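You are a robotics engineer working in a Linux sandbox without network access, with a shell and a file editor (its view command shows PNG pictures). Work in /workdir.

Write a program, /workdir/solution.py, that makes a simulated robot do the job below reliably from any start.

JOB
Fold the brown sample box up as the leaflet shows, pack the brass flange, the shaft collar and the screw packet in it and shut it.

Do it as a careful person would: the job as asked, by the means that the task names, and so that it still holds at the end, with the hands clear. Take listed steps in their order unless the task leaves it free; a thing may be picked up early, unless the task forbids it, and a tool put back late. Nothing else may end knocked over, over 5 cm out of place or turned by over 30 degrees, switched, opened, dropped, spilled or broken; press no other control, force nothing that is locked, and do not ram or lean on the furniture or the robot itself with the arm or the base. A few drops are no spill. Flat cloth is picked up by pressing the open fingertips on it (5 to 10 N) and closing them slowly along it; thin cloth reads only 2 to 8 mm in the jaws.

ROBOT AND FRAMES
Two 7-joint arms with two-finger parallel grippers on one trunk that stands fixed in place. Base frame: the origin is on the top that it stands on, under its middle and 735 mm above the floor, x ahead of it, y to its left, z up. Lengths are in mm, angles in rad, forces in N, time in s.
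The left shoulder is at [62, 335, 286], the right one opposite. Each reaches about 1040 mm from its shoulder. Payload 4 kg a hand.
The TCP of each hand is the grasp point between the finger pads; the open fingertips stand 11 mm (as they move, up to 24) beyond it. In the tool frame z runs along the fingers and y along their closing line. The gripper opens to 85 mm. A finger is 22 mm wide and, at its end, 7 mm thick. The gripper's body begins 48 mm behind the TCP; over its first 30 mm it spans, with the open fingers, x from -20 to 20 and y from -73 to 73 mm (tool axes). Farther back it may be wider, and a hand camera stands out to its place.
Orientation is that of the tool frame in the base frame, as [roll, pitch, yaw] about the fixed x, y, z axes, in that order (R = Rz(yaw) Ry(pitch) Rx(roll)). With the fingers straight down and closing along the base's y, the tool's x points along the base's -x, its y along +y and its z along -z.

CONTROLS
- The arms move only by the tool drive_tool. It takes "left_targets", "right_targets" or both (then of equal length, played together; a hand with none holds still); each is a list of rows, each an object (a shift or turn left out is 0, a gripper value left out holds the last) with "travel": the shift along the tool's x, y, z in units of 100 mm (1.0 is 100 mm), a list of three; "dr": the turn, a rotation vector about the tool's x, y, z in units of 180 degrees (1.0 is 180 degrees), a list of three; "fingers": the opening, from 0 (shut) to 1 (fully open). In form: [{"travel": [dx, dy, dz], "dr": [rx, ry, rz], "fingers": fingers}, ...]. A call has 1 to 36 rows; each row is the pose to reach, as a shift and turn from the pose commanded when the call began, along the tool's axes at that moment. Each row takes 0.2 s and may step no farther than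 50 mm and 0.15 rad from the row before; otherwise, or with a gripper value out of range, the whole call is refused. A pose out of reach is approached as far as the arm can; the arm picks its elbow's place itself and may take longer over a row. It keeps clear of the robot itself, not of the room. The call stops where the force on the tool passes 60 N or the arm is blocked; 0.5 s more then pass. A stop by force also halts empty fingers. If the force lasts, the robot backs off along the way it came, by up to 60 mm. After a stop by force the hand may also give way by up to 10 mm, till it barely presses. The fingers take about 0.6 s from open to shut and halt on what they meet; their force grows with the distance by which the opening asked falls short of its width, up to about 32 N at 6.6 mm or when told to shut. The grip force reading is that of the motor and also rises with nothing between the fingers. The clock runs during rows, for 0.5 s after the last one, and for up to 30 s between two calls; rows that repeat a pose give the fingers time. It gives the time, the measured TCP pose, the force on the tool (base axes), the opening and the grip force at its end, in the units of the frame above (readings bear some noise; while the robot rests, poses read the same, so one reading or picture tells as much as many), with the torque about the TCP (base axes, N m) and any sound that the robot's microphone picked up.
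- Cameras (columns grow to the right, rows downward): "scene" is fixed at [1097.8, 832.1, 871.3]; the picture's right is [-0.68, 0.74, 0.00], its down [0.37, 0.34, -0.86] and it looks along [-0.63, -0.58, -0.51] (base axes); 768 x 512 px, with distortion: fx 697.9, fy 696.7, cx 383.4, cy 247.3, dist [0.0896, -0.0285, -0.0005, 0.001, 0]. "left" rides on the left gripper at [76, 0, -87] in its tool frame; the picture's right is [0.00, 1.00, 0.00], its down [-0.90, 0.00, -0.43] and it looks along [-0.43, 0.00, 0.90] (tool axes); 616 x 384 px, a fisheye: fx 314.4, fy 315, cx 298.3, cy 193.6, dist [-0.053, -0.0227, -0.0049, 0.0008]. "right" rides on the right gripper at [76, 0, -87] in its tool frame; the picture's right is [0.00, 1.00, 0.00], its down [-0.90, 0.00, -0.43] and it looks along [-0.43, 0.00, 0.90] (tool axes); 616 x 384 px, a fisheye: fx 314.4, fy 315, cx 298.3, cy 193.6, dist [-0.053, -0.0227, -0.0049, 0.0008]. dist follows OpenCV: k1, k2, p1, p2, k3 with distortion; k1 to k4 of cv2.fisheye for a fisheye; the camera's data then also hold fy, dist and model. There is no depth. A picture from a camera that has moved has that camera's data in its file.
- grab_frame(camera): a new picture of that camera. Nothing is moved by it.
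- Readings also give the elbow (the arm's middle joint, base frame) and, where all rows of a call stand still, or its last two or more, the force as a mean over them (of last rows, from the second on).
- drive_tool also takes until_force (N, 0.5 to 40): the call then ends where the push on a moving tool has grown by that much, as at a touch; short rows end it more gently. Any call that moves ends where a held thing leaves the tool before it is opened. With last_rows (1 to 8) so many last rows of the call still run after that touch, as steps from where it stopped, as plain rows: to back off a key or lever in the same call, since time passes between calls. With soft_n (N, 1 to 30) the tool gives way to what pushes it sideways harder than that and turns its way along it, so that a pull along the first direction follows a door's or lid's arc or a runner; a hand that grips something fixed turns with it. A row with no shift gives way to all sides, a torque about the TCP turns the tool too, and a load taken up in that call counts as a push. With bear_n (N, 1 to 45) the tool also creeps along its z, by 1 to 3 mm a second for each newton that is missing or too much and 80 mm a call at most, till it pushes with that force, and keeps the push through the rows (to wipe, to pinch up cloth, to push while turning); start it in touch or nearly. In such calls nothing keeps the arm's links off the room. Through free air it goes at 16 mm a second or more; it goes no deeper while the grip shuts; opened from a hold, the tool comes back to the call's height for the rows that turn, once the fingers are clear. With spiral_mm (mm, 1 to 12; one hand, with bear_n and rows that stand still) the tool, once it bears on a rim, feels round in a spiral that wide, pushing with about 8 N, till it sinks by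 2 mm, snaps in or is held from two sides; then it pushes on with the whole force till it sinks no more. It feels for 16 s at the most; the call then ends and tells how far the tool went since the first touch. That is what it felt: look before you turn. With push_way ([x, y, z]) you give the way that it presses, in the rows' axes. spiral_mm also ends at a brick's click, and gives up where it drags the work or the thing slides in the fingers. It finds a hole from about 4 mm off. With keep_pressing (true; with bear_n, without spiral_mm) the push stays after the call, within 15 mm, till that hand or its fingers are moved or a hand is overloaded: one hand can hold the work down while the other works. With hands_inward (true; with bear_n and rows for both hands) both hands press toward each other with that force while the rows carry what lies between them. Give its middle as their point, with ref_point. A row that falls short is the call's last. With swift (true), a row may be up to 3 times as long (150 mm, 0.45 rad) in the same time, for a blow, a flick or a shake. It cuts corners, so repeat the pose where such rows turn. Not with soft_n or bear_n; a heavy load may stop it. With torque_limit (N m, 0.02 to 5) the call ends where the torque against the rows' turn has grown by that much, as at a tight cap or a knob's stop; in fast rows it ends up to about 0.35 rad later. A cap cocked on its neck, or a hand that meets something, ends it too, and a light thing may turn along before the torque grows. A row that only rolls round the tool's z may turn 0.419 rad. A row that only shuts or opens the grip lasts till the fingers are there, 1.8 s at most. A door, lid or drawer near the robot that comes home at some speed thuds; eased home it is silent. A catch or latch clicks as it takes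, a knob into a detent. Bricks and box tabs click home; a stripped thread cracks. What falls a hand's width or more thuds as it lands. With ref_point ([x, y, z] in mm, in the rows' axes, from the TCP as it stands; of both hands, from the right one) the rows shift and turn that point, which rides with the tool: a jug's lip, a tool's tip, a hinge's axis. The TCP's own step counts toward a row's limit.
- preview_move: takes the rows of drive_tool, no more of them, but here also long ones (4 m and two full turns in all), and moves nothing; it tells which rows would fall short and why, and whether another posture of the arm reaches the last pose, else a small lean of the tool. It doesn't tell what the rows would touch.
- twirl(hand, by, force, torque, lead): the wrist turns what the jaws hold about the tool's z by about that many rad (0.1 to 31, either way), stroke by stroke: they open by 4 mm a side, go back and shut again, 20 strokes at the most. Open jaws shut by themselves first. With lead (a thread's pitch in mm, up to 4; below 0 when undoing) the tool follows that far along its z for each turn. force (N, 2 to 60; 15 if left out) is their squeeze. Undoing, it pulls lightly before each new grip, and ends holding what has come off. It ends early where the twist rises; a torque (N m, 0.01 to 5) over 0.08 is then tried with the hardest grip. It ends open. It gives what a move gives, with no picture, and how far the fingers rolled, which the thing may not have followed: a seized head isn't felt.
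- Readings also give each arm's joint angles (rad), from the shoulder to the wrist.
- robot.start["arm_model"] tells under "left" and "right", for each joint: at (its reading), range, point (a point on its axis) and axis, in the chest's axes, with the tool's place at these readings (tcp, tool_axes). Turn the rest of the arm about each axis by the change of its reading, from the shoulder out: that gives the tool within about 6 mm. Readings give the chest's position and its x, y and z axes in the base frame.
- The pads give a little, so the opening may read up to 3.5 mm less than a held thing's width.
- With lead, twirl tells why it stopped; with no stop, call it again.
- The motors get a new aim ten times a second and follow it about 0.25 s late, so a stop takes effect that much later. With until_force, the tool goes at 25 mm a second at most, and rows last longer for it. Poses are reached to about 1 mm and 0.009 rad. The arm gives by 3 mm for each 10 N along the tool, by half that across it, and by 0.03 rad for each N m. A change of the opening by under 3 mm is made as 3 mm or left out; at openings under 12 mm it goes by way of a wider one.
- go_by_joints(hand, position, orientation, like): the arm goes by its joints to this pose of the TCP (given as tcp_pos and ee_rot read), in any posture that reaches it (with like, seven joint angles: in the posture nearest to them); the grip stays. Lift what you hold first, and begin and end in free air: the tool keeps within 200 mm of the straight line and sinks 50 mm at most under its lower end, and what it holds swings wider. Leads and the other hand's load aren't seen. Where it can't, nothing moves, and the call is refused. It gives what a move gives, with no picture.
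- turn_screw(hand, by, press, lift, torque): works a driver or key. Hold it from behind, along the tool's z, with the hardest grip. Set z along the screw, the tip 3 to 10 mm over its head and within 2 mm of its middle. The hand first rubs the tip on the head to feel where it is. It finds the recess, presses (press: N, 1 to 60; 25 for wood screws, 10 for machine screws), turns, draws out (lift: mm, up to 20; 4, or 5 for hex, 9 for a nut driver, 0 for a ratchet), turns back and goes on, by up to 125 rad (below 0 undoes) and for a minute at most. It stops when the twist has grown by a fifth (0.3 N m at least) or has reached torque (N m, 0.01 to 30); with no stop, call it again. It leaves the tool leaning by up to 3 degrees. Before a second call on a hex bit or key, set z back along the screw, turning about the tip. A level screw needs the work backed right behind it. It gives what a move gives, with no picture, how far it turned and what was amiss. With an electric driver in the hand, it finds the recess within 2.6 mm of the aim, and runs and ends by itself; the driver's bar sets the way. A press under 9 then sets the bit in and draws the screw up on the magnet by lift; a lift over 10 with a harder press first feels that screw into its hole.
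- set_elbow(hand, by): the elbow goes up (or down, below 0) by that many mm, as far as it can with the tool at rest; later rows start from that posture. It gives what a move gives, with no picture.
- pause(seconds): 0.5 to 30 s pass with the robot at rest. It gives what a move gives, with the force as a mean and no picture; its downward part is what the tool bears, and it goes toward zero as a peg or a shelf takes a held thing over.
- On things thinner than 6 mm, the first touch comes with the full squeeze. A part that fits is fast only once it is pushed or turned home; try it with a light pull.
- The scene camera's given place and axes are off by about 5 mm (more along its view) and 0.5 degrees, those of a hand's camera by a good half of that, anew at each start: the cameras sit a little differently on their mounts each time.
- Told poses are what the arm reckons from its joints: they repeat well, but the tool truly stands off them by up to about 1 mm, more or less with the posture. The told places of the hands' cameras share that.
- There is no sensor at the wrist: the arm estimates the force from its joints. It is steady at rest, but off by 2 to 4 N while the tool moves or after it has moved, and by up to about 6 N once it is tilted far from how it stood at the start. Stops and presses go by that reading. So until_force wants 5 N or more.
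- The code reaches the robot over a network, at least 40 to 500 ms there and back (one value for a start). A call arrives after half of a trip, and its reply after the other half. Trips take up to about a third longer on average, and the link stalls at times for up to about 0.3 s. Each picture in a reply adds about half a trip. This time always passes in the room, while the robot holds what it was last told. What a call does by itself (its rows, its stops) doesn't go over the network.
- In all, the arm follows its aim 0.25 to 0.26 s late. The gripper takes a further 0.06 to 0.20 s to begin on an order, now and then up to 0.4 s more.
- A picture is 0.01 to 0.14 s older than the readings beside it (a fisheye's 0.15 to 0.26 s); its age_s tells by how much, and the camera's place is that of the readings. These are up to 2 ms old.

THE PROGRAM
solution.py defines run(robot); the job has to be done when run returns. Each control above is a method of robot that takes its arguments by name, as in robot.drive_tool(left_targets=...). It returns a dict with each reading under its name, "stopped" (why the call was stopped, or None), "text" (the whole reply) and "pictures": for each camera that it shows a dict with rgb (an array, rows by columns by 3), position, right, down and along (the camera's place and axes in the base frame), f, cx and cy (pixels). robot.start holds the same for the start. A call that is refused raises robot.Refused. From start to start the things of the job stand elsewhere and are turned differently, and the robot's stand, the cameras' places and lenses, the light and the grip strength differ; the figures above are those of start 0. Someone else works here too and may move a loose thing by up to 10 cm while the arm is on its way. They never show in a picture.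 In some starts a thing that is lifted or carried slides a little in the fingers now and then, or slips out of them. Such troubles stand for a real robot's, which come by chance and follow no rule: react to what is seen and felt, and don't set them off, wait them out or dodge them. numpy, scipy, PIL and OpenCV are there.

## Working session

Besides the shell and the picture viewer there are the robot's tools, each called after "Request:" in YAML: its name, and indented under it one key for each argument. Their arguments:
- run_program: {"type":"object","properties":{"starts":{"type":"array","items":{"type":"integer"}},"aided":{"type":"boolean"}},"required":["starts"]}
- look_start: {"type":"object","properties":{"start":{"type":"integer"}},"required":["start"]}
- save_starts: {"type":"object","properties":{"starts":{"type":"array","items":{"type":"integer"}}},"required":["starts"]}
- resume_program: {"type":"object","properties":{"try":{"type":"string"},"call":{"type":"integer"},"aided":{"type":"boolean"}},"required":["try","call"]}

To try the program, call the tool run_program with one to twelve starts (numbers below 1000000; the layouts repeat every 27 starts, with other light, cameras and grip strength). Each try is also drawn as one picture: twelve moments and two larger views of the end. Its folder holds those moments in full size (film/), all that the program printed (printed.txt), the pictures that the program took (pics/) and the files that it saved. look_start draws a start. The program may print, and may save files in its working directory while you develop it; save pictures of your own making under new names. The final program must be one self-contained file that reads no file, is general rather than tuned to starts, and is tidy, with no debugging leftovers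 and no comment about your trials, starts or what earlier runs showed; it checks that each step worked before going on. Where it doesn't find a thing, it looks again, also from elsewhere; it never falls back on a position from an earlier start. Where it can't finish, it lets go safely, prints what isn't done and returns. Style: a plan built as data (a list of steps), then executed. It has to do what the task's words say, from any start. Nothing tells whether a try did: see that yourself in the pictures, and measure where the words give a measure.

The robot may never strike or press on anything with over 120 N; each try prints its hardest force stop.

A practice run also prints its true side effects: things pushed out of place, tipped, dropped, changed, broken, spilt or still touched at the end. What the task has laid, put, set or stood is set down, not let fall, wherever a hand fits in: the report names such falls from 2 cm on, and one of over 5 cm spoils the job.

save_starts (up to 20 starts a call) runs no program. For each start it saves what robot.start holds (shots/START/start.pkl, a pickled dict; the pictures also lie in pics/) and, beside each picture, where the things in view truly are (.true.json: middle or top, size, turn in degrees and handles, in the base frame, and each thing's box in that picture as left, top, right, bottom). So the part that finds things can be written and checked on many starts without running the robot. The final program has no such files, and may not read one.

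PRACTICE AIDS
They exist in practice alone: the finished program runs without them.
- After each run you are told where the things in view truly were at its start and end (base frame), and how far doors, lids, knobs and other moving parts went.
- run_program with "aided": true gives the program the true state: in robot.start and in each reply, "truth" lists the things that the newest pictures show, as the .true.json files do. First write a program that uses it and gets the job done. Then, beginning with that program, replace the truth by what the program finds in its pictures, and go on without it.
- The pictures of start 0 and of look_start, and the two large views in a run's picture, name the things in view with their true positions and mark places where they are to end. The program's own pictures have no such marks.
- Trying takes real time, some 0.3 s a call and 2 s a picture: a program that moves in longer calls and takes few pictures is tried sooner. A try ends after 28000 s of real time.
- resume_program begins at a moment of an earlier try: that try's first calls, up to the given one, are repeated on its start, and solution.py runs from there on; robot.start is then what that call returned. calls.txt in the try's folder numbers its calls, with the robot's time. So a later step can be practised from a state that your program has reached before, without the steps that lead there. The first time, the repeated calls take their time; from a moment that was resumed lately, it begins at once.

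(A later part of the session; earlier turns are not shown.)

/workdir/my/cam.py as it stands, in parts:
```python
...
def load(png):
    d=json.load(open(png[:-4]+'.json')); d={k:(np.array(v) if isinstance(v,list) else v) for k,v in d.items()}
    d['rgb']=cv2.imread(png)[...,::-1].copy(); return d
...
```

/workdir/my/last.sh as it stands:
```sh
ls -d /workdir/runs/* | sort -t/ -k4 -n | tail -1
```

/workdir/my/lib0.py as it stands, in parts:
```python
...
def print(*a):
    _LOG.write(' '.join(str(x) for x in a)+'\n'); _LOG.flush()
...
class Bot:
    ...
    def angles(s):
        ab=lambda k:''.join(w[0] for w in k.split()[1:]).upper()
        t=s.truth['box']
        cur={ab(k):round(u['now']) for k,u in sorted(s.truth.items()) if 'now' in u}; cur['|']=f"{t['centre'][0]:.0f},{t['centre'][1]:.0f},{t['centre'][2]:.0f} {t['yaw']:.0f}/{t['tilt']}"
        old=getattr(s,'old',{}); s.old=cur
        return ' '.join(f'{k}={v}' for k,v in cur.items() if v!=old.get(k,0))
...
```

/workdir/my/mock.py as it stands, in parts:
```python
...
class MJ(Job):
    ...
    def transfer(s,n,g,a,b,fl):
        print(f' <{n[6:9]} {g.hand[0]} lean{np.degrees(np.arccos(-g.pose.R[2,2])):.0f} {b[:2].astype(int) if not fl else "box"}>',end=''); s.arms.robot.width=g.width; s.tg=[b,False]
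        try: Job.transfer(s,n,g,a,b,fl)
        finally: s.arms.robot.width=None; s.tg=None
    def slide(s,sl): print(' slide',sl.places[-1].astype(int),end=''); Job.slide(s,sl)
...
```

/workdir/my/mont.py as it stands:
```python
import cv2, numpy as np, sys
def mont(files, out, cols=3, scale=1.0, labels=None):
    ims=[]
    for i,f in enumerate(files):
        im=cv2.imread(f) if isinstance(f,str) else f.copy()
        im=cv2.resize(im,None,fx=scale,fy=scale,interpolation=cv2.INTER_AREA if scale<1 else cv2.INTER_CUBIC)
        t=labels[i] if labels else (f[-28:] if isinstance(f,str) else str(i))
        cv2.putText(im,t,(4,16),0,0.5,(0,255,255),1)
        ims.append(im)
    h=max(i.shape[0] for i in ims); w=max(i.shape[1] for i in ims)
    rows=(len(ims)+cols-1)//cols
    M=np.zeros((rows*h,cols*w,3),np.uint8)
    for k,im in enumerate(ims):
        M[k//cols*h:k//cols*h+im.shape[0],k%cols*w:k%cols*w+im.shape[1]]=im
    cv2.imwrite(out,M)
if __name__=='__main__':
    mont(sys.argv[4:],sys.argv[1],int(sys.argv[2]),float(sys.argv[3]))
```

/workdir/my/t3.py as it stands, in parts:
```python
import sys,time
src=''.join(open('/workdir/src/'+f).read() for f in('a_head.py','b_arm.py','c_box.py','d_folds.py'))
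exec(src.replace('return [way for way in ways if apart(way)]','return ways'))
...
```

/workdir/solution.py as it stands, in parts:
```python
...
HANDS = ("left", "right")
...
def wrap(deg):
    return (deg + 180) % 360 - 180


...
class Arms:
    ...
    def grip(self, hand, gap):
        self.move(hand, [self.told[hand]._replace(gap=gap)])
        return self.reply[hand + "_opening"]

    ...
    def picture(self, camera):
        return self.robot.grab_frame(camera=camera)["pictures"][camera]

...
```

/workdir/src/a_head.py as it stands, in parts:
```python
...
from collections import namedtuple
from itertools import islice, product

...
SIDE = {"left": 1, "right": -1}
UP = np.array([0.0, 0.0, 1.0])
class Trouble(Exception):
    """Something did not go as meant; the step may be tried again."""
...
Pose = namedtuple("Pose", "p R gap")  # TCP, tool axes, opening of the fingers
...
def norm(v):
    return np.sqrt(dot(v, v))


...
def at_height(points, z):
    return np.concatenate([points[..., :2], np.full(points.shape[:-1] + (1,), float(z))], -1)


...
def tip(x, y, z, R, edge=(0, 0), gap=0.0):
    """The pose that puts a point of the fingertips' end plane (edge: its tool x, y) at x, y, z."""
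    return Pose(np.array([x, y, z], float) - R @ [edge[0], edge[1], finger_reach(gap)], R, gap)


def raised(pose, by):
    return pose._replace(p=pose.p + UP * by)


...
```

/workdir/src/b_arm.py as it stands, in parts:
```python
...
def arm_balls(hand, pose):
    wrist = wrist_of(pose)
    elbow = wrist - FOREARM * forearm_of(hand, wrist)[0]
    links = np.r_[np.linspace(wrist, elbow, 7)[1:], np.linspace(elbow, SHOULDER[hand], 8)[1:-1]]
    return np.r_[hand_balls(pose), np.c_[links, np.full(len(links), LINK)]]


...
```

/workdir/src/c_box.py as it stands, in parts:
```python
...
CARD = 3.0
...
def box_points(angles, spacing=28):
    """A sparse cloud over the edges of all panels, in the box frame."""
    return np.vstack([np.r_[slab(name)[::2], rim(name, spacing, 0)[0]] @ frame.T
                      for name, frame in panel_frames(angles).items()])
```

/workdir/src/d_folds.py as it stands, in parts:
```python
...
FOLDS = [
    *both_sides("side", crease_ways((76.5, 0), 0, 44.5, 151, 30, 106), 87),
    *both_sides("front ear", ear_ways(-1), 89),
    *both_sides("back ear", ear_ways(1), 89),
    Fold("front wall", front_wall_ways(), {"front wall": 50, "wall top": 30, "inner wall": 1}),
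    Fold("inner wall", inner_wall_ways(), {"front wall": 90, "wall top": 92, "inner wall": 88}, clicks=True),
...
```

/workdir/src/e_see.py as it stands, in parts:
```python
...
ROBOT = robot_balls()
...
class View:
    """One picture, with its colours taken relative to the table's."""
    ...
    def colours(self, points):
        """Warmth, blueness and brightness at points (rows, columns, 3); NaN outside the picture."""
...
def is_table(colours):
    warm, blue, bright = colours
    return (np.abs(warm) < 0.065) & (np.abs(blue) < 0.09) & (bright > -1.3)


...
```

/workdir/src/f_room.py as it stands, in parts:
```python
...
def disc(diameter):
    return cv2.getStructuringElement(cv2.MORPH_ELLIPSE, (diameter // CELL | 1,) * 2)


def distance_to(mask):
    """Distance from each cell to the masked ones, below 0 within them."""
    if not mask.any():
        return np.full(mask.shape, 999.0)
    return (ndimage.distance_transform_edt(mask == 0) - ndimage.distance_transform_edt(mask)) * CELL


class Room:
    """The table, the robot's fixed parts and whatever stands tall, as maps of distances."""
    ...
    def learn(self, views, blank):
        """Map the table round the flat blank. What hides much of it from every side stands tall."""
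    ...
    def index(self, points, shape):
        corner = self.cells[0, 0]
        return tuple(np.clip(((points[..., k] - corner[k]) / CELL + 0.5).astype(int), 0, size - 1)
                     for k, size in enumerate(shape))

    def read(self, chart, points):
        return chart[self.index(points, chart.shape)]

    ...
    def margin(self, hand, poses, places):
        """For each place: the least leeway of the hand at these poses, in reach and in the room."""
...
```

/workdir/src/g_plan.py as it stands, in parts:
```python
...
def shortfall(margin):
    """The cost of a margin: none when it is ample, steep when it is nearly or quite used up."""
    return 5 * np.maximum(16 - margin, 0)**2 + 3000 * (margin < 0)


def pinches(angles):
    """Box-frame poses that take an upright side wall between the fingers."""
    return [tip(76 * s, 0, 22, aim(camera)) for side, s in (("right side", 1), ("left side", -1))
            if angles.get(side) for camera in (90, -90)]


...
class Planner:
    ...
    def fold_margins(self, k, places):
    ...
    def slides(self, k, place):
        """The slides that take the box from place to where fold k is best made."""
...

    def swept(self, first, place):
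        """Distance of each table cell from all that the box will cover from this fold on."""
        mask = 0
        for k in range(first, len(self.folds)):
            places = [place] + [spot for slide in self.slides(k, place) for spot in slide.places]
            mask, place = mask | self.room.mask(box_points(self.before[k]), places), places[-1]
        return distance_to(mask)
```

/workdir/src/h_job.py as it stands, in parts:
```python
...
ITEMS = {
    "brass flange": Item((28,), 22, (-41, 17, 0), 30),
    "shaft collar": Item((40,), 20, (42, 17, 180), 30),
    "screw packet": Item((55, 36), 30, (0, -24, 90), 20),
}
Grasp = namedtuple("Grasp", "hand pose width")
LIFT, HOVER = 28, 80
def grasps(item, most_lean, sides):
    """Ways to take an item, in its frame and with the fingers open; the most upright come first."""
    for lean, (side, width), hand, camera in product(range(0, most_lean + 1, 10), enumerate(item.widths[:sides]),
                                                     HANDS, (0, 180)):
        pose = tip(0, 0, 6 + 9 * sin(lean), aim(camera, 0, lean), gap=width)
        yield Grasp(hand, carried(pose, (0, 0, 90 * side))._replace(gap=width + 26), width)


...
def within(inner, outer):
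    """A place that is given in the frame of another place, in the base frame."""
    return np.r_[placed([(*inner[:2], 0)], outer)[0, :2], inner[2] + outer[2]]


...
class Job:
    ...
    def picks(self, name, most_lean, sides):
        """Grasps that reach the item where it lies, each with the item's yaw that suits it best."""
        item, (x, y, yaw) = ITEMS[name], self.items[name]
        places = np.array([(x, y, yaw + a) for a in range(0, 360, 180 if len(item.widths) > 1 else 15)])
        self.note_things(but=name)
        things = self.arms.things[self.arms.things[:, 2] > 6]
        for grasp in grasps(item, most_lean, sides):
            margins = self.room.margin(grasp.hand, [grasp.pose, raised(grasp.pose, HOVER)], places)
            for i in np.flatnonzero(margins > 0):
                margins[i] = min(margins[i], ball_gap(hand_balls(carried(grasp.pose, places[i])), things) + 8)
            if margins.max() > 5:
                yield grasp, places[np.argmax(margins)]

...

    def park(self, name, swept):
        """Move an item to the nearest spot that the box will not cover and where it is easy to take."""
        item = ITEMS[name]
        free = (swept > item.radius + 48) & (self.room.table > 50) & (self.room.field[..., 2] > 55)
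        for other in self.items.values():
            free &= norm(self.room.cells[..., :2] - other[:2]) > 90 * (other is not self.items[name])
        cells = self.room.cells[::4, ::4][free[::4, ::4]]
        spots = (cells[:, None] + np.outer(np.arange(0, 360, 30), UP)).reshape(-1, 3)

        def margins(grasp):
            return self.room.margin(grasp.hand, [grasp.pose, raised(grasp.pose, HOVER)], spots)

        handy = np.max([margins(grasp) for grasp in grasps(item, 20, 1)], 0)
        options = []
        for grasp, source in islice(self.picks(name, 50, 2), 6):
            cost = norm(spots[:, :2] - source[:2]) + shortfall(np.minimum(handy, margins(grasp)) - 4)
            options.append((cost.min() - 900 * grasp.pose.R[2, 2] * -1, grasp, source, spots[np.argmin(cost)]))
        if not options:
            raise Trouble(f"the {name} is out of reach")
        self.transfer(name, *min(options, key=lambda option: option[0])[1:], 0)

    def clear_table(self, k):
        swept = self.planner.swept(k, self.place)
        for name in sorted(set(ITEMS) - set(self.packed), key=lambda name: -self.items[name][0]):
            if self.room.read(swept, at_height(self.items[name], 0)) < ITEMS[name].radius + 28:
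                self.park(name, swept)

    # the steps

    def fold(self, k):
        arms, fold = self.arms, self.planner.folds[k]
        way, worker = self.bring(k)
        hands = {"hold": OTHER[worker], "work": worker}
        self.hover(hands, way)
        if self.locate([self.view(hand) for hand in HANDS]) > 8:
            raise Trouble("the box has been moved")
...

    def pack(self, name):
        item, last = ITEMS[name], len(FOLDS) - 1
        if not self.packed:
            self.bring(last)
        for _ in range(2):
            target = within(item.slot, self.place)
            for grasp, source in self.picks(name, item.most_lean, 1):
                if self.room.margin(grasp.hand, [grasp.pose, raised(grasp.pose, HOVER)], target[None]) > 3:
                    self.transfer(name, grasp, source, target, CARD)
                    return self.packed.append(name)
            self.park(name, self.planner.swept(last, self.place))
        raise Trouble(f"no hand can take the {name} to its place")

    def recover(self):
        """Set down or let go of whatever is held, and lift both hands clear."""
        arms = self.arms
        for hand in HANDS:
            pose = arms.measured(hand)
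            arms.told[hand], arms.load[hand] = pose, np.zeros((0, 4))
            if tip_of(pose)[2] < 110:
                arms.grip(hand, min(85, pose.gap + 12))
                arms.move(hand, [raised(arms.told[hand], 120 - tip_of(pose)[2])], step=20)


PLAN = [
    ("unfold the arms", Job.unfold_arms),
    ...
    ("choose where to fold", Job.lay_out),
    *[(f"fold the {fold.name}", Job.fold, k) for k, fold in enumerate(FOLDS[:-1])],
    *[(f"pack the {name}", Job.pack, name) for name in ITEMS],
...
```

```bash
cd /workdir/src; python - <<'E'
s=open('g_plan.py').read()
a=s.index('    def swept(')
s=s[:a]+'''    def swept(self, steps, place):
        """Distance of each table cell from all that the box covers in these folds, and where it ends."""
        mask = self.room.mask(box_points(self.before[steps.start]), [place])
        for k in steps:
            places = [place] + [spot for slide in self.slides(k, place) for spot in slide.places]
            mask, place = mask | self.room.mask(box_points(self.before[k]), places), places[-1]
        return distance_to(mask), place
'''
s=s.replace('tip(76 * s, 0, 22,','tip(76 * s, 0, 26,')
open('g_plan.py','w').write(s)
s=open('h_job.py').read()
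s=s.replace('''Grasp = namedtuple("Grasp", "hand pose width")''','''Grasp = namedtuple("Grasp", "hand pose width lean")''').replace("gap=width + 26), width)","gap=width + 26), width, lean)")
a=s.index('    def park('); b=s.index('    # the steps')
s=s[:a]+'''    def reach_of(self, grasp, places):
        return self.room.margin(grasp.hand, [grasp.pose, raised(grasp.pose, HOVER)], places)

    def effort(self, grasp, places):
        """Leaning, reaching across or back and having little leeway all count against a grasp."""
        return (3 * grasp.lean + 2 * np.maximum(0, -SIDE[grasp.hand] * places[:, 1])
                + 2 * np.maximum(0, 120 - places[:, 0]) + shortfall(self.reach_of(grasp, places) - 2))

    def park(self, name, swept, tray):
        """Move an item to a spot that the box will not cover and from which it can go into the tray."""
        item = ITEMS[name]
        free = (swept > item.radius + 48) & (self.room.table > 50) & (self.room.field[..., 2] > 55)
        for other in set(self.items) - {name}:
            free &= norm(self.room.cells[..., :2] - self.items[other][:2]) > 90
        cells = self.room.cells[::4, ::4][free[::4, ::4]]
        spots = (cells[:, None] + np.outer(np.arange(0, 360, 30), UP)).reshape(-1, 3)
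        later = np.min([self.effort(grasp, spots) + self.effort(grasp, within(item.slot, tray)[None])
                        for grasp in grasps(item, item.most_lean, 1)], 0)
        options = []
        for grasp, source in self.picks(name, 50, 2):
            cost = (self.effort(grasp, source[None]) + norm(spots[:, :2] - source[:2]) / 2
                    + self.effort(grasp, spots) + later)
            options.append((cost.min(), grasp, source, spots[np.argmin(cost)]))
        if not options:
            raise Trouble(f"the {name} is out of reach")
        self.transfer(name, *min(options, key=lambda option: option[0])[1:], 0)

    def clear_table(self, k):
        swept, tray = self.planner.swept(range(k, TRAY_FOLDS), self.place)
        for name in sorted(set(ITEMS) - set(self.packed), key=lambda name: -self.items[name][0]):
            if self.room.read(swept, at_height(self.items[name], 0)) < ITEMS[name].radius + 28:
                self.park(name, swept, tray)

'''+s[b:]
s=s.replace("margins = self.room.margin(grasp.hand, [grasp.pose, raised(grasp.pose, HOVER)], places)\n            for i","margins = self.reach_of(grasp, places)\n            for i")
a=s.index('    def pack('); b=s.index('    def recover(')
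s=s[:a]+'''    def pack(self, name):
        item = ITEMS[name]
        for _ in range(2):
            target = within(item.slot, self.place)
            options = [(self.effort(grasp, np.array([source, target])).sum(), grasp, source)
                       for grasp, source in self.picks(name, item.most_lean, 1)
                       if self.reach_of(grasp, target[None]) > 3]
            if options:
                self.transfer(name, *min(options, key=lambda option: option[0])[1:], target, CARD)
                return self.packed.append(name)
            self.park(name, *self.planner.swept(range(TRAY_FOLDS, TRAY_FOLDS), self.place))
        raise Trouble(f"no hand can take the {name} to its place")

'''+s[b:]
a=s.index('    *[(f"fold the')
s=s[:a]+'''    *[(f"fold the {FOLDS[k].name}", Job.fold, k) for k in range(TRAY_FOLDS)],
    *[(f"pack the {name}", Job.pack, name) for name in ITEMS],
    *[(f"fold the {FOLDS[k].name}", Job.fold, k) for k in range(TRAY_FOLDS, len(FOLDS))],
]
'''
open('h_job.py','w').write(s)
open('d_folds.py','a').write('TRAY_FOLDS = 8  # these make the open tray; the others shut it\n')
E
sed -i 's/^from itertools import islice, product/from itertools import product/' a_head.py
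cd /workdir/my; rm /tmp/plan*.pkl; (python mock.py 20 0 2 1 3 4 5 6 7 8 9 10 11 > /tmp/a.txt 2>&1 & python mock.py 12 19 26 13 14 15 16 17 18 21 22 23 24 25 > /tmp/b.txt 2>&1; wait); cat /tmp/a.txt /tmp/b.txt
```

```text
20: <fla r lean10 [ 240 -540]> <col r lean20 [ 240 -440]> <pac l lean30 [200 220]> slide [220 -40 170] <fla r lean0 box> <col r lean10 box> <pac l lean20 box> slide [ 140 -160 -130] | 237 1648 74 31s
0: <fla r lean30 [ 220 -540]> <pac l lean40 [240 500]> drag slide [220  40  10] <fla r lean0 box> <col r lean20 box> <pac l lean10 box> slide [140 160 -50] | 234 1762 74 34s
2: <col l lean10 [ 140 -140]> <fla l lean30 [ 140 -240]> drag slide [240  80  10] slide [200 120  40] <fla r lean30 box> <col l lean30 box> <pac l lean0 box> slide [120 140 -80] | 251 1999 77 45s
1: <col r lean0 [ 240 -540]> <fla r lean30 [ 240 -440]> drag slide [220 -40 170] <fla r lean10 box> <col r lean0 box> <pac l lean20 box> slide [ 140 -160 -130] | 237 1684 74 32s
3: <pac l lean20 [240 500]> <fla r lean10 [ 240 -540]> drag slide [220  40  10] <fla r lean0 box> <col r lean30 box> <pac l lean10 box> slide [140 160 -50] | 234 1705 74 36s
4: <pac l lean30 [240 500]> <col r lean10 [ 240 -200]> <fla r lean20 [ 220 -540]> drag drag slide [220  40  10] <fla r lean0 box> <col r lean10 box> <pac l lean10 box> slide [140 160 -50] | 252 1800 78 36s
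5: <fla r lean10 [ 240 -540]> <pac l lean20 [240 500]> drag slide [220  40  10] <fla r lean0 box> <col r lean30 box> <pac l lean10 box> slide [140 160 -50] | 233 1678 74 37s
6: <fla r lean0 [ 240 -540]> <col r lean30 [ 240 -440]> slide [220 -40 170] <fla r lean0 box> <col r lean10 box> <pac l lean20 box> slide [ 140 -160 -130] | 228 1620 72 35s
7: <col r lean10 [ 240 -540]> <fla r lean30 [ 240 -440]> drag slide [220 -40 170] <fla r lean10 box> <col r lean0 box> <pac r lean0 box> !! pack the screw packet no free way for the right hand | 168 1272 53 38s
8: <pac l lean10 [240 500]> <col r lean20 [ 240 -540]> slide [220  40  10] <fla r lean10 box> <col r lean0 box> <pac l lean10 box> slide [140 160 -50] | 226 1602 72 32s
9: <pac l lean20 [240 460]> <fla r lean0 [ 240 -540]> <col r lean20 [ 240 -440]> drag drag slide [240 -40 170] <fla r lean0 box> <col r lean10 box> <pac l lean10 box> slide [ 140 -160 -130] | 256 1867 78 34s
10: <fla r lean30 [ 200 -260]> <pac l lean40 [240 500]> <col r lean40 [ 240 -540]> drag slide [220  40  10] <fla r lean20 box> <col r lean0 box> <pac l lean10 box> slide [140 160 -50] | 244 1826 76 32s
11: <pac l lean40 [240 500]> drag slide [240  80  10] slide [240  40  10] <fla r lean20 box> <col r lean20 box> <pac l lean10 box> slide [140 160 -50] | 244 1856 75 27s
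12: <fla l lean0 [300 200]> <col r lean20 [ 120 -540]> drag drag drag slide [240 -40 170] <fla l lean0 box> <col r lean10 box> <pac r lean30 [ 400 -220]> !! pack the screw packet no free way for the right hand | 196 1761 58 69s
19: <pac l lean10 [240 500]> <fla r lean40 [ 240 -540]> drag <col r lean20 [ 240 -440]> drag drag slide [220  40  10] <fla r lean0 box> <col r lean10 box> <pac l lean10 box> slide [140 160 -50] | 260 1872 80 34s
26: <col l lean20 [340 320]> <fla l lean30 [220 320]> drag slide [ 300   80 -160] slide [280  80 170] <fla l lean20 box> <col l lean0 box> <pac l lean0 box> slide [ 300  180 -180] | 257 2165 77 48s
13: <fla r lean10 [ 240 -540]> <col r lean30 [ 240 -440]> slide [220 -40 170] <fla r lean0 box> <col r lean10 box> <pac r lean0 box> slide [ 140 -160 -130] | 228 1657 72 33s
14: <fla r lean10 [ 240 -540]> <col r lean10 [ 240 -440]> slide [220 -40 170] <fla r lean0 box> <col r lean10 box> <pac l lean30 [240 120]> <pac l lean0 box> slide [ 140 -160 -130] | 238 1631 74 35s
15: <col r lean20 [440 -60]> <fla r lean20 [ 220 -540]> !! fold the right side no free way for the right hand | 35 284 11 42s
16: <pac l lean30 [240 440]> <fla r lean20 [ 240 -540]> <col r lean30 [ 240 -440]> drag drag slide [220 -40 170] <fla r lean0 box> <col r lean10 box> <pac l lean10 box> slide [ 140 -160 -130] | 258 1859 78 38s
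17: <col r lean10 [ 240 -200]> <pac l lean30 [240 500]> drag drag slide [220  40  10] <fla l lean30 box> <col r lean10 box> <pac l lean10 box> slide [140 160 -50] | 243 1747 76 40s
18: <col l lean20 [440 340]> <fla l lean20 [ 20 160]> drag slide [260  60  20] <fla l lean20 box> !! pack the brass flange no free way for the left hand | 151 1276 49 36s
21: <col r lean0 [ 240 -540]> <pac l lean30 [240 500]> drag drag slide [220  40  10] <fla r lean0 box> <col r lean0 box> <pac l lean10 box> slide [140 160 -50] | 243 1758 76 33s
22: <col l lean20 [440 340]> drag slide [260  60  20] <fla l lean30 box> !! pack the brass flange no free way for the left hand | 140 1264 47 33s
23: <col r lean20 [ 240 -540]> <pac l lean30 [240 500]> drag slide [240  40  10] <fla r lean30 box> <col r lean0 box> <pac l lean10 box> slide [140 160 -50] | 237 1813 74 28s
24: <fla r lean0 [ 240 -540]> <col r lean20 [ 240 -440]> slide [220 -40 170] <fla r lean0 box> <col r lean10 box> <pac r lean10 box> slide [ 140 -160 -130] | 228 1655 72 24s
25: <pac l lean40 [240 500]> <fla l lean20 [220 380]> drag slide [220  40  10] <fla l lean20 box> <col r lean30 box> <pac l lean10 box> slide [140 160 -50] | 235 1662 74 24s
```

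```bash
cd /workdir/src; cat > i_run.py <<'E'


def run(robot):
    job = Job(robot)
    for number, (what, step, *arguments) in enumerate(PLAN):
        for _ in range(TRIES):
            try:
                step(job, *arguments)
                break
            except Trouble as trouble:
                print(f"Trying to {what}: {trouble}.")
                job.recover()
        else:
            print("Not done:", "; ".join(entry[0] for entry in PLAN[number:]))
            return
    print("The box is folded, packed and shut.")
E
sed -i 's/^PLAN = \[/TRIES = 4\nPLAN = [/' h_job.py
cat > dev.py <<'E'


# ---- dev hooks
import pickle, time
np.set_printoptions(precision=1, suppress=True, linewidth=200)
LOG=open('log.txt','w'); REC=[]; TRUTH={}; D={'step':'','calls':0,'t0':time.time()}
def log(*a): print(*a,file=LOG,flush=True)
def short(n): return ''.join(w[0] for w in n.split())
class Spy:
    def __init__(s,r): s._r=r; s.Refused=r.Refused; s.start=r.start
    def __getattr__(s,n):
        def f(**k):
            r=getattr(s._r,n)(**k); D['calls']+=1; D['t']=r.get('t',D.get('t'))
            if n=='grab_frame':
                D['truth']=r.get('truth') or []
                for t in D['truth']: TRUTH[t['name'].replace('brown sample box ','')]=t
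            else:
                if r['stopped']: log('   STOP',D['calls'],n,r['stopped'])
                if 'short by' in r['text']: log('   SHORT',D['calls'],[l for l in r['text'].split('\n') if 'short by' in l][0][:160])
                if 'heard' in r['text']: log('   HEARD',D['calls'],[l for l in r['text'].split('\n') if 'heard' in l][0][:80])
                if n in('set_elbow','go_by_joints'): log('  ',n,k['hand'],np.round(r[k['hand']+'_joint angles'],2).tolist())
                for h in HANDS:
                    q=np.array(r[h+'_joint angles'])
                    if h+'_targets' in k:
                        if q[1]<0.03 or abs(q[6])>2.9 or abs(q[4])>2.6 or abs(q[2])>1: log('   JOINTS',D['calls'],h,q.round(2).tolist())
                        D['fmax']=max(D.get('fmax',0),norm(np.array(r[h+'_wrist_force'])))
            return r
        return f
def true_angles(): return {n:t['now'] for n,t in TRUTH.items() if 'now' in t}
_view=Job.view
def view(s,c):
    v=_view(s,c); v.n=len(REC)
    REC.append(dict(camera=c,pic={k:x for k,x in v.picture.items() if k!='rgb'},jpg=cv2.imencode('.png',v.picture['rgb'])[1],truth=D['truth'],step=D['step'],place=s.place,angles=dict(s.angles),items=dict(s.items),mounts={k:m.copy() for k,m in s.mounts.items()},balls=v.in_the_way,call=D['calls']))
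    return v
Job.view=view
def err(s):
    b=TRUTH.get('brown sample box')
    return np.r_[s.place[:2]-b['centre'][:2],wrap(s.place[2]-b['yaw'])] if b else ''
_fit=fit_box
def fit_box(*a,**k):
    f=_fit(*a,**k); D['fits']=D.get('fits','')+f' {len(f.found)}/{len(f.missed)}/{f.spread:.2f}'; return f
def wrap_method(name,after):
    f=getattr(Job,name)
    def g(s,*a):
        r=f(s,*a); after(s,r,*a); return r
    g.__name__=name; setattr(Job,name,g)
def fits(): return D.pop('fits','')
wrap_method('locate',lambda s,r,v: log('  loc',D['calls'],f'v{len(REC)-1}',s.place,'err',err(s),f'moved {r:.1f}',fits()))
wrap_method('find',lambda s,r,n,v=(): log('  find',D['calls'],f'v{len(REC)-1}',n[6:],r,'err',r[:2]-TRUTH[n]['centre'][:2] if n in TRUTH else '',wrap(2*(r[2]-TRUTH[n]['yaw']+90))/2 if 'pack' in n and n in TRUTH else ''))
wrap_method('calibrate',lambda s,r: log('  cal',s.place,'err',err(s),fits(),s.mounts['left'].round(2).tolist(),s.mounts['right'].round(2).tolist()))
wrap_method('survey',lambda s,r: log('  survey',s.place,'err',err(s),fits()))
wrap_method('bring',lambda s,r,k: log('  way',D['calls'],[w is r[0] for w in s.planner.folds[k].ways].index(True),r[1],'margin %.0f'%s.planner.fold_margins(k,s.place[None]).max()))
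_judge=Job.judge
def judge(s,fold):
    try: _judge(s,fold)
    finally: log('  true',{short(n):int(a) for n,a in true_angles().items() if abs(a)>2},'\n  mine',{short(n):int(a) for n,a in s.angles.items()},'fmax %.0f'%D.pop('fmax',0))
Job.judge=judge
def before(name,text):
    f=getattr(Job,name)
    def g(s,*a): log('  '+name,D['calls'],text(s,*a)); return f(s,*a)
    setattr(Job,name,g)
before('transfer',lambda s,n,g,a,b,fl:f'{n[6:]} {g.hand} lean {g.lean} w {g.width} {a} -> {b}')
before('slide',lambda s,sl:f'{sl.hand} {sl.grip.p[0]:.0f} n={len(sl.places)} -> {sl.places[-1]}')
before('drag',lambda s,sl:f'-> {sl.places[-1]}')
def staged(what,f):
    def g(job,*a):
        D['step']=what; log(f"{what} [call {D['calls']} t={D.get('t',0):.0f} real={time.time()-D['t0']:.0f}]")
        if what==STOP_AT: raise SystemExit
        try: return getattr(job,f.__name__)(*a)
        except Trouble as e: log('  TROUBLE',D['calls'],e); raise
    return g
STOP_AT=None
PLAN=[(w,staged(w,f),*a) for w,f,*a in PLAN]
_run=run
def run(robot):
    try: _run(Spy(robot))
    except SystemExit: pass
    finally: pickle.dump(REC,open('rec.pkl','wb'))
E
cat > /workdir/my/mk.sh <<'E'
cd /workdir/src; cat [a-i]_*.py $1 > ../solution.py
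E
sh ../my/mk.sh dev.py
```

```text
(no output)
```

Request:
run_program:
  starts: [24]
  aided: true

```text
start 24: the program ran to its end; ended at 1063 s after 398 calls; force stops 2, the hardest at 60 N; side effects: sample flange on the floor; sample flange was dropped, not set down; picture: runs/048_start24/film.png
truly, at the start (base frame, mm): brown sample box middle [193.0, 45.0, 2.0], turned 78.0 degrees; brass flange middle [331.0, -127.0, 9.0], turned -163.0 degrees; brown sample box inside top [191.0, 46.0, 3.0], turned 78.0 degrees; shaft collar middle [108.0, -179.0, 9.0], turned -173.0 degrees; screw packet middle [186.0, 287.0, 9.0], turned -5.0 degrees; brown sample box right front ear middle [298.0, 124.0, 2.0], turned to -0.0 degrees (shut 90.0, open 0.0); brown sample box inner wall middle [325.0, 17.0, 2.0], turned to 0.0 degrees (shut 90.0, open 0.0); brown sample box left front ear middle [257.0, -70.0, 2.0], turned to -0.0 degrees (shut 90.0, open 0.0); brown sample box wall top middle [300.0, 22.0, 2.0], turned to -0.0 degrees (shut 90.0, open 0.0); brown sample box front wall middle [275.0, 28.0, 2.0], turned to -0.0 degrees (shut 90.0, open 0.0); brown sample box right side middle [213.0, 142.0, 2.0], turned to -0.0 degrees (shut 90.0, open 0.0); brown sample box left side middle [172.0, -52.0, 2.0], turned to -0.0 degrees (shut 90.0, open 0.0)
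truly, at the end (base frame, mm): brown sample box middle [267.0, -37.0, 2.0], turned 161.0 degrees; brown sample box inside top [266.0, -39.0, 3.0], turned 161.0 degrees; shaft collar middle [340.0, -320.0, 9.0], turned 171.0 degrees; screw packet middle [186.0, 287.0, 9.0], turned -5.0 degrees; brown sample box left back ear middle [297.0, -110.0, 26.0], turned to 88.2 degrees (shut 90.0, open 0.0); brown sample box left side middle [340.0, -63.0, 24.0], turned to 86.1 degrees (shut 90.0, open 0.0); brown sample box left front ear middle [372.0, 18.0, 24.0], turned to -7.7 degrees (shut 90.0, open 0.0); brown sample box inner wall middle [311.0, 91.0, 2.0], turned to 0.3 degrees (shut 90.0, open 0.0); brown sample box left lid wing middle [296.0, -223.0, 2.0], turned to 0.5 degrees (shut 90.0, open 0.0); brown sample box wall top middle [303.0, 67.0, 2.0], turned to 0.2 degrees (shut 90.0, open 0.0); brown sample box right front ear middle [218.0, 71.0, 23.0], turned to -1.2 degrees (shut 90.0, open 0.0); brown sample box back wall middle [239.0, -117.0, 2.0], turned to 0.0 degrees (shut 90.0, open 0.0); brown sample box front wall middle [294.0, 42.0, 2.0], turned to 0.4 degrees (shut 90.0, open 0.0); brown sample box lid middle [213.0, -192.0, 2.0], turned to -0.0 degrees (shut 90.0, open 0.0); brown sample box right back ear middle [162.0, -90.0, 23.0], turned to -0.6 degrees (shut 90.0, open 0.0); brown sample box right side middle [190.0, -11.0, 24.0], turned to 77.3 degrees (shut 90.0, open 0.0)
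truly, parts that move: brown sample box right front ear turns from 90 (shut) to 0 (open) degrees: -0 at the start, -19.5 to -0 on the way, -1.2 at the end; brown sample box inner wall turns from 90 (shut) to 0 (open) degrees: 0 at the start, 0 to 0.4 on the way, 0.3 at the end; brown sample box left front ear turns from 90 (shut) to 0 (open) degrees: -0 at the start, -58.9 to 0.3 on the way, -7.7 at the end; brown sample box wall top turns from 90 (shut) to 0 (open) degrees: -0 at the start, -0.3 to 0.3 on the way, 0.2 at the end; brown sample box front wall turns from 90 (shut) to 0 (open) degrees: -0 at the start, -0 to 1 on the way, 0.4 at the end; brown sample box right side turns from 90 (shut) to 0 (open) degrees: -0 at the start, -0 to 142.9 on the way, 77.3 at the end; brown sample box left side turns from 90 (shut) to 0 (open) degrees: -0 at the start, -0 to 154.5 on the way, 86.1 at the end; brown sample box left back ear turns from 90 (shut) to 0 (open) degrees: 0 at the start, -58.8 to 165.3 on the way, 88.2 at the end
Trying to fold the right side: the brass flange is not to be seen.
Trying to fold the left back ear: the left hand was stopped: stopped in row 4 (left hand): the force on the tool passed its limit at 60 N (the readings are from after the stop); the commanded pose is now the measured one.
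Trying to fold the front wall: the left hand was stopped: stopped in row 6 (left hand): the force on the tool passed its limit at 60 N (the readings are from after the stop); the commanded pose is now the measured one.
Trying to pack the brass flange: the brass flange is not to be seen.
Trying to pack the brass flange: the brass flange is not to be seen.
Trying to pack the brass flange: the brass flange is not to be seen.
Trying to pack the brass flange: the brass flange is not to be seen.
Not done: pack the brass flange; pack the shaft collar; pack the screw packet; fold the right lid wing; fold the left lid wing; fold the lid flap; fold the lid
```

```bash
cd /workdir; d=$(sh my/last.sh); cut -c1-220 $d/log.txt
```

```text
unfold the arms [call 0 t=0 real=1]
   set_elbow left [-0.32, 0.14, -0.57, 1.69, 0.08, 1.33, 2.88]
find the blank and the items [call 9 t=26 real=23]
  find 18 v4 flange [ 330. -128.    0.] err [-1. -1.] 
  find 18 v4 collar [ 106. -182.    0.] err [-2. -3.] 
  find 18 v4 packet [188.8 284.6  85.9] err [ 2.8 -2.4] 0.9143829345703125
  survey [192.5  43.5  77.8] err [-0.5 -1.5 -0.2]  633/5/0.21
check the cameras [call 18 t=39 real=45]
   set_elbow right [0.99, 0.39, -0.32, 1.9, 0.16, 0.88, -1.74]
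  cal [192.5  45.9  78. ] err [-0.5  0.9 -0. ]  350/42/0.22 157/1/0.47 79/0/0.87 220/0/0.31 187/1/0.34 1397/7/0.18 [-2.56, -2.29, 4.57, -0.24, -0.04, -0.22] [-0.78, 1.24, -0.41, 0.07, -0.17, 0.17]
choose where to fold [call 30 t=68 real=73]
fold the right side [call 30 t=68 real=102]
  transfer 30 flange right lean 0 w 28 [ 330. -128.   30.] -> [ 420. -180.  150.]
   set_elbow right [0.4, 0.41, -0.3, 2.14, 0.2, 0.63, -0.32]
  find 33 v9 flange [ 330. -126.    0.] err [-1.  1.] 
   set_elbow right [0.12, 0.62, -0.38, 2.02, 0.41, 0.57, 1.83]
   HEARD 41 heard: thud, thud
   set_elbow right [0.7, 0.34, 0.47, 2.0, -0.2, 0.86, -2.22]
   set_elbow right [0.35, 0.37, -0.17, 1.92, 0.08, 0.86, 1.54]
   set_elbow right [0.79, 0.35, 0.59, 2.0, -0.25, 0.86, -2.16]
  TROUBLE 62 the brass flange is not to be seen
fold the right side [call 62 t=176 real=204]
  transfer 62 collar right lean 20 w 40 [ 106. -182.   75.] -> [ 340. -320.   60.]
  find 64 v18 collar [ 106. -178.    0.] err [-2.  1.] 
  find 74 v19 collar [ 337.6 -320.7    0. ] err [-2.4 -0.7] 
  way 74 3 left margin 27
  loc 78 v21 [192.8  46.   77.9] err [-0.2  1.  -0.1] moved 0.3  230/3/0.21
  loc 89 v23 [192.7  45.6  78.3] err [0.7 0.6 0.3] moved 0.9  214/8/0.24
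  true {'rfe': -7, 'rs': 85, 'rbe': -7} 
  mine {'rs': 84} fmax 27
fold the left side [call 89 t=254 real=311]
  slide 89 right 76 n=9 -> [260. -40. 160.]
  loc 92 v24 [192.7  46.4  78.2] err [0.7 1.4 0.2] moved 0.8  126/4/0.31
   set_elbow right [1.34, 0.24, 0.56, 2.18, -0.18, 0.77, -2.06]
  loc 106 v26 [261.3 -39.1 159.8] err [ 0.3 -0.1 -0.2] moved 1.7  283/9/0.21
  way 106 4 right margin 14
   set_elbow left [1.32, 0.51, -0.15, 1.97, 0.6, 0.83, 0.06]
  loc 112 v28 [261.1 -38.9 159.7] err [ 0.1  0.1 -0.3] moved 0.4  177/10/0.24
  loc 123 v30 [259.9 -39.  160.2] err [-0.1  1.   0.2] moved 1.6  150/16/0.25
  true {'rfe': -7, 'rs': 75, 'rbe': -7, 'lfe': -32, 'ls': 92, 'lbe': -32} 
  mine {'rs': 76, 'ls': 91} fmax 32
fold the right front ear [call 123 t=352 real=415]
  way 123 0 left margin 19
  loc 127 v32 [259.5 -39.6 160.3] err [-0.5  0.4  0.3] moved 0.8  244/25/0.18
   set_elbow left [1.23, 0.44, 0.21, 1.84, -0.12, 0.87, -2.36]
  loc 143 v36 [267.  -45.1 158.5] err [ 2.  -1.1 -0.5] moved 10.3  207/66/0.19 228/44/0.32
  true {'rs': 85, 'rbe': -8, 'lfe': -32, 'ls': 92, 'lbe': -32} 
  mine {'rs': 81, 'ls': 93, 'rfe': 89} fmax 31
fold the left front ear [call 143 t=390 real=458]
  way 143 0 left margin 26
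   set_elbow right [1.06, 0.44, -0.33, 2.16, 0.67, 0.74, 0.87]
  loc 148 v38 [265.6 -43.7 159. ] err [ 0.6  0.3 -0. ] moved 2.3  218/7/0.18
  loc 157 v40 [261.4 -43.1 160.6] err [-0.6 -0.1 -0.4] moved 5.9  199/25/0.22
  true {'rs': 85, 'rbe': -8, 'lfe': -7, 'ls': 92, 'lbe': -32} 
  mine {'rs': 84, 'ls': 93, 'rfe': 89, 'lfe': 89} fmax 31
fold the right back ear [call 157 t=418 real=488]
  way 157 7 left margin 36
   set_elbow left [1.26, 0.56, -0.26, 1.81, 0.19, 0.79, 0.3]
  loc 163 v42 [261.1 -42.1 160.8] err [-0.9  0.9 -0.2] moved 1.1  230/30/0.20
  loc 172 v44 [269.7 -36.4 160.9] err [-0.3  1.6 -0.1] moved 10.4  202/48/0.20
  true {'rs': 85, 'lfe': -7, 'ls': 92, 'lbe': -32} 
  mine {'rs': 85, 'ls': 92, 'rfe': 89, 'lfe': 89, 'rbe': 89} fmax 31
fold the left back ear [call 172 t=454 real=528]
  way 172 0 right margin 48
   set_elbow left [1.17, 0.41, -0.14, 2.18, 0.68, 0.48, 1.59]
  loc 177 v46 [269.4 -37.  161. ] err [-0.6  1.   0. ] moved 0.7  177/21/0.27
   STOP 178 drive_tool stopped in row 4 (left hand): the force on the tool passed its limit at 60 N (the readings are from after the stop); the commanded pose is now the measured one
  TROUBLE 178 the left hand was stopped: stopped in row 4 (left hand): the force on the tool passed its limit at 60 N (the readings are from after the stop); the commanded pose is now the measured one
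fold the left back ear [call 182 t=473 real=547]
  way 182 0 right margin 48
  loc 186 v48 [269.1 -36.8 160.9] err [-0.9  1.2 -0.1] moved 0.4  205/19/0.27
  loc 195 v50 [270.5 -36.7 160.6] err [ 0.5  1.3 -0.4] moved 1.7  196/10/0.25
  true {'rs': 85, 'lfe': -7, 'ls': 86, 'lbe': 88} 
  mine {'rs': 84, 'ls': 88, 'rfe': 89, 'lfe': 89, 'rbe': 89, 'lbe': 89} fmax 31
fold the front wall [call 195 t=490 real=573]
  way 195 4 left margin 42
   set_elbow left [1.08, 0.4, 0.56, 2.16, -0.33, 0.66, -1.51]
   set_elbow left [1.37, 0.46, 0.44, 1.84, -0.24, 0.89, -2.22]
  loc 208 v54 [270.6 -36.8 160.8] err [ 0.6  1.2 -0.2] moved 0.5  101/34/0.31 262/39/0.23
   STOP 213 drive_tool stopped in row 6 (left hand): the force on the tool passed its limit at 60 N (the readings are from after the stop); the commanded pose is now the measured one
  TROUBLE 213 the left hand was stopped: stopped in row 6 (left hand): the force on the tool passed its limit at 60 N (the readings are from after the stop); the commanded pose is now the measured one
fold the front wall [call 217 t=542 real=614]
  way 217 4 left margin 42
   set_elbow left [1.38, 0.44, 0.46, 1.83, -0.24, 0.92, -2.22]
  loc 228 v58 [267.5 -36.2 160.8] err [ 0.5  0.8 -0.2] moved 3.2  100/39/0.32 262/33/0.23
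   set_elbow left [1.02, 0.36, 0.49, 2.15, -0.27, 0.68, -1.58]
   set_elbow left [1.16, 0.42, 0.13, 1.83, -0.06, 0.9, -2.39]
   set_elbow left [1.05, 0.44, -0.15, 1.8, 0.09, 0.91, 2.07]
   set_elbow right [0.54, 0.28, -0.54, 2.15, 0.2, 0.76, 2.1]
  loc 265 v66 [265.9 -36.3 161.2] err [-1.1  0.7  0.2] moved 1.8  163/53/0.37 236/81/0.35 286/74/0.24 337/49/0.21
  true {'rs': 83, 'lfe': -7, 'ls': 86, 'lbe': 88} 
  mine {'rs': 84, 'ls': 85, 'rfe': 89, 'lfe': 89, 'rbe': 88, 'lbe': 88, 'fw': 49, 'wt': 29, 'iw': 0} fmax 28
fold the inner wall [call 265 t=673 real=728]
  way 265 4 left margin 24
   set_elbow left [1.32, 0.43, 0.35, 1.83, -0.18, 0.91, -2.28]
   JOINTS 275 right [1.76, 0.4, 1.18, 2.19, -0.5, 0.86, -1.66]
   set_elbow right [1.54, 0.3, 0.85, 2.18, -0.32, 0.79, -1.87]
   set_elbow left [0.87, 0.48, -0.42, 1.79, 0.24, 0.93, 1.93]
  loc 290 v74 [265.7 -36.  161.2] err [-1.3  1.   0.2] moved 0.4  156/68/0.43 237/80/0.35 287/72/0.24 337/45/0.22
   set_elbow left [1.44, 0.45, 0.52, 1.84, -0.28, 0.93, -2.19]
   JOINTS 310 right [1.75, 0.37, 1.14, 2.19, -0.46, 0.84, -1.7]
   set_elbow right [1.45, 0.27, 0.73, 2.18, -0.26, 0.77, -1.95]
  loc 318 v80 [266.1 -36.5 161.2] err [-0.9  0.5  0.2] moved 0.6  120/49/0.44 233/92/0.35 279/50/0.23
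  true {'rs': 77, 'lfe': -7, 'ls': 86, 'lbe': 88} 
  mine {'rs': 79, 'ls': 84, 'rfe': 89, 'lfe': 89, 'rbe': 88, 'lbe': 87, 'fw': 90, 'wt': 92, 'iw': 88} fmax 30
pack the brass flange [call 318 t=808 real=824]
  transfer 318 flange right lean 0 w 28 [ 420. -180.  150.] -> [299.5 -65.8 161.2]
   set_elbow right [0.18, 0.52, -0.28, 1.99, 0.22, 0.67, 2.02]
   JOINTS 322 right [1.21, 0.35, 1.03, 2.19, -0.42, 0.82, -1.87]
   set_elbow right [0.87, 0.39, 0.72, 2.02, -0.35, 0.85, -2.05]
   set_elbow right [0.7, 0.36, 0.46, 2.01, -0.22, 0.82, -2.2]
  TROUBLE 338 the brass flange is not to be seen
pack the brass flange [call 338 t=872 real=865]
  transfer 338 flange right lean 0 w 28 [ 420. -180.  150.] -> [299.5 -65.8 161.2]
   JOINTS 341 right [1.33, 0.39, 1.21, 2.17, -0.48, 0.89, -1.79]
   JOINTS 342 right [1.15, 0.51, 1.15, 2.01, -0.57, 0.99, -1.82]
   set_elbow right [0.58, 0.33, 0.31, 1.99, -0.13, 0.84, -2.29]
   set_elbow right [0.12, 0.41, -0.47, 1.91, 0.24, 0.88, 1.38]
   JOINTS 350 left [0.31, 0.16, 1.09, 1.73, -0.14, 1.35, -0.42]
   set_elbow left [0.31, 0.16, 1.09, 1.73, -0.14, 1.35, -0.42]
  TROUBLE 358 the brass flange is not to be seen
pack the brass flange [call 358 t=936 real=909]
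  transfer 358 flange right lean 0 w 28 [ 420. -180.  150.] -> [299.5 -65.8 161.2]
   JOINTS 361 right [1.39, 0.42, 1.3, 2.17, -0.52, 0.91, -1.74]
   JOINTS 362 right [1.2, 0.55, 1.23, 2.01, -0.61, 1.03, -1.76]
   set_elbow right [0.9, 0.37, 0.73, 2.0, -0.32, 0.88, -2.1]
   set_elbow right [0.69, 0.33, 0.44, 2.0, -0.18, 0.85, -2.24]
   JOINTS 370 left [0.5, 0.24, 1.38, 1.73, -0.24, 1.38, -0.3]
   set_elbow left [0.4, 0.18, 1.21, 1.72, -0.17, 1.36, -0.38]
  TROUBLE 378 the brass flange is not to be seen
pack the brass flange [call 378 t=999 real=954]
  transfer 378 flange right lean 0 w 28 [ 420. -180.  150.] -> [299.5 -65.8 161.2]
   JOINTS 381 right [1.37, 0.42, 1.28, 2.17, -0.52, 0.91, -1.75]
   JOINTS 382 right [1.18, 0.54, 1.21, 2.01, -0.6, 1.02, -1.78]
   set_elbow right [0.84, 0.36, 0.64, 2.0, -0.28, 0.87, -2.14]
   set_elbow right [0.53, 0.32, 0.24, 1.99, -0.11, 0.84, -2.33]
   JOINTS 390 left [0.55, 0.38, 1.6, 1.73, -0.38, 1.44, -0.11]
   set_elbow left [0.4, 0.19, 1.22, 1.73, -0.18, 1.35, -0.37]
  TROUBLE 398 the brass flange is not to be seen
```

```bash
cd /workdir/my; cat > ld.py <<'E'
import sys,time,pickle,json,glob,os
sys.path.insert(0,'/workdir/my')
from cam import load
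from top import things
from mont import mont
for f in sorted(glob.glob('/workdir/src/[a-h]_*.py')): exec(compile(open(f).read(),f,'exec'))
np.set_printoptions(precision=1,suppress=True,linewidth=170)
def survey(run):
    M={c:np.zeros(6) for c in('left','right','scene')}
    return [View(c,p,M,np.vstack([ROBOT]+[arm_balls(h,Pose(*told[h])) for h in HANDS])) for c,p,tr,told in pickle.load(open(f'/workdir/runs/{run}/survey.pkl','rb'))]
def rec(run): return pickle.load(open(glob.glob(f'/workdir/runs/{run}*/rec.pkl')[0],'rb'))
def V(r,M=None):
    v=View(r['camera'],dict(r['pic'],rgb=cv2.imdecode(r['jpg'],1)),M or r['mounts'],r['balls']); v.r=r; return v
def bgr(r): return cv2.imdecode(r['jpg'],1)[...,::-1].copy()
def tr(r): return {t['name'].replace('brown sample box ',''):t for t in r['truth']}
E
cat > t7.py <<'E'
exec(open('/workdir/my/ld.py').read())
R=rec('048'); Vs=[V(r) for r in R[:5]]; room=Room(); room.learn(Vs,np.array([192.5,43.5,77.8]))
ims=[bgr(r) for r in R[:4]]+[cv2.resize(bgr(R[4]),(576,384))]
im=np.zeros(room.table.shape+(3,),'u1'); im[room.table>0]=(60,90,60); im[room.tall<0]=(0,0,200)
for i,v in enumerate(Vs):
    m=cv2.morphologyEx(is_table(v.colours(room.cells)).astype('u1'),cv2.MORPH_OPEN,disc(25))>0
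    im[m&(np.indices(m.shape).sum(0)%5==i)]=[(255,0,0),(0,255,0),(255,255,0),(0,255,255),(255,0,255)][i]
ims.append(cv2.resize(im[::-1,::-1],None,fx=2.2,fy=2.2,interpolation=cv2.INTER_NEAREST))
mont(ims,'/workdir/my/m1.png',3,0.8)
mont([bgr(R[i]) for i in(31,32,33,34,35,36)],'/workdir/my/m2.png',3,0.8)
E
python t7.py
```

```text
(no output)
```

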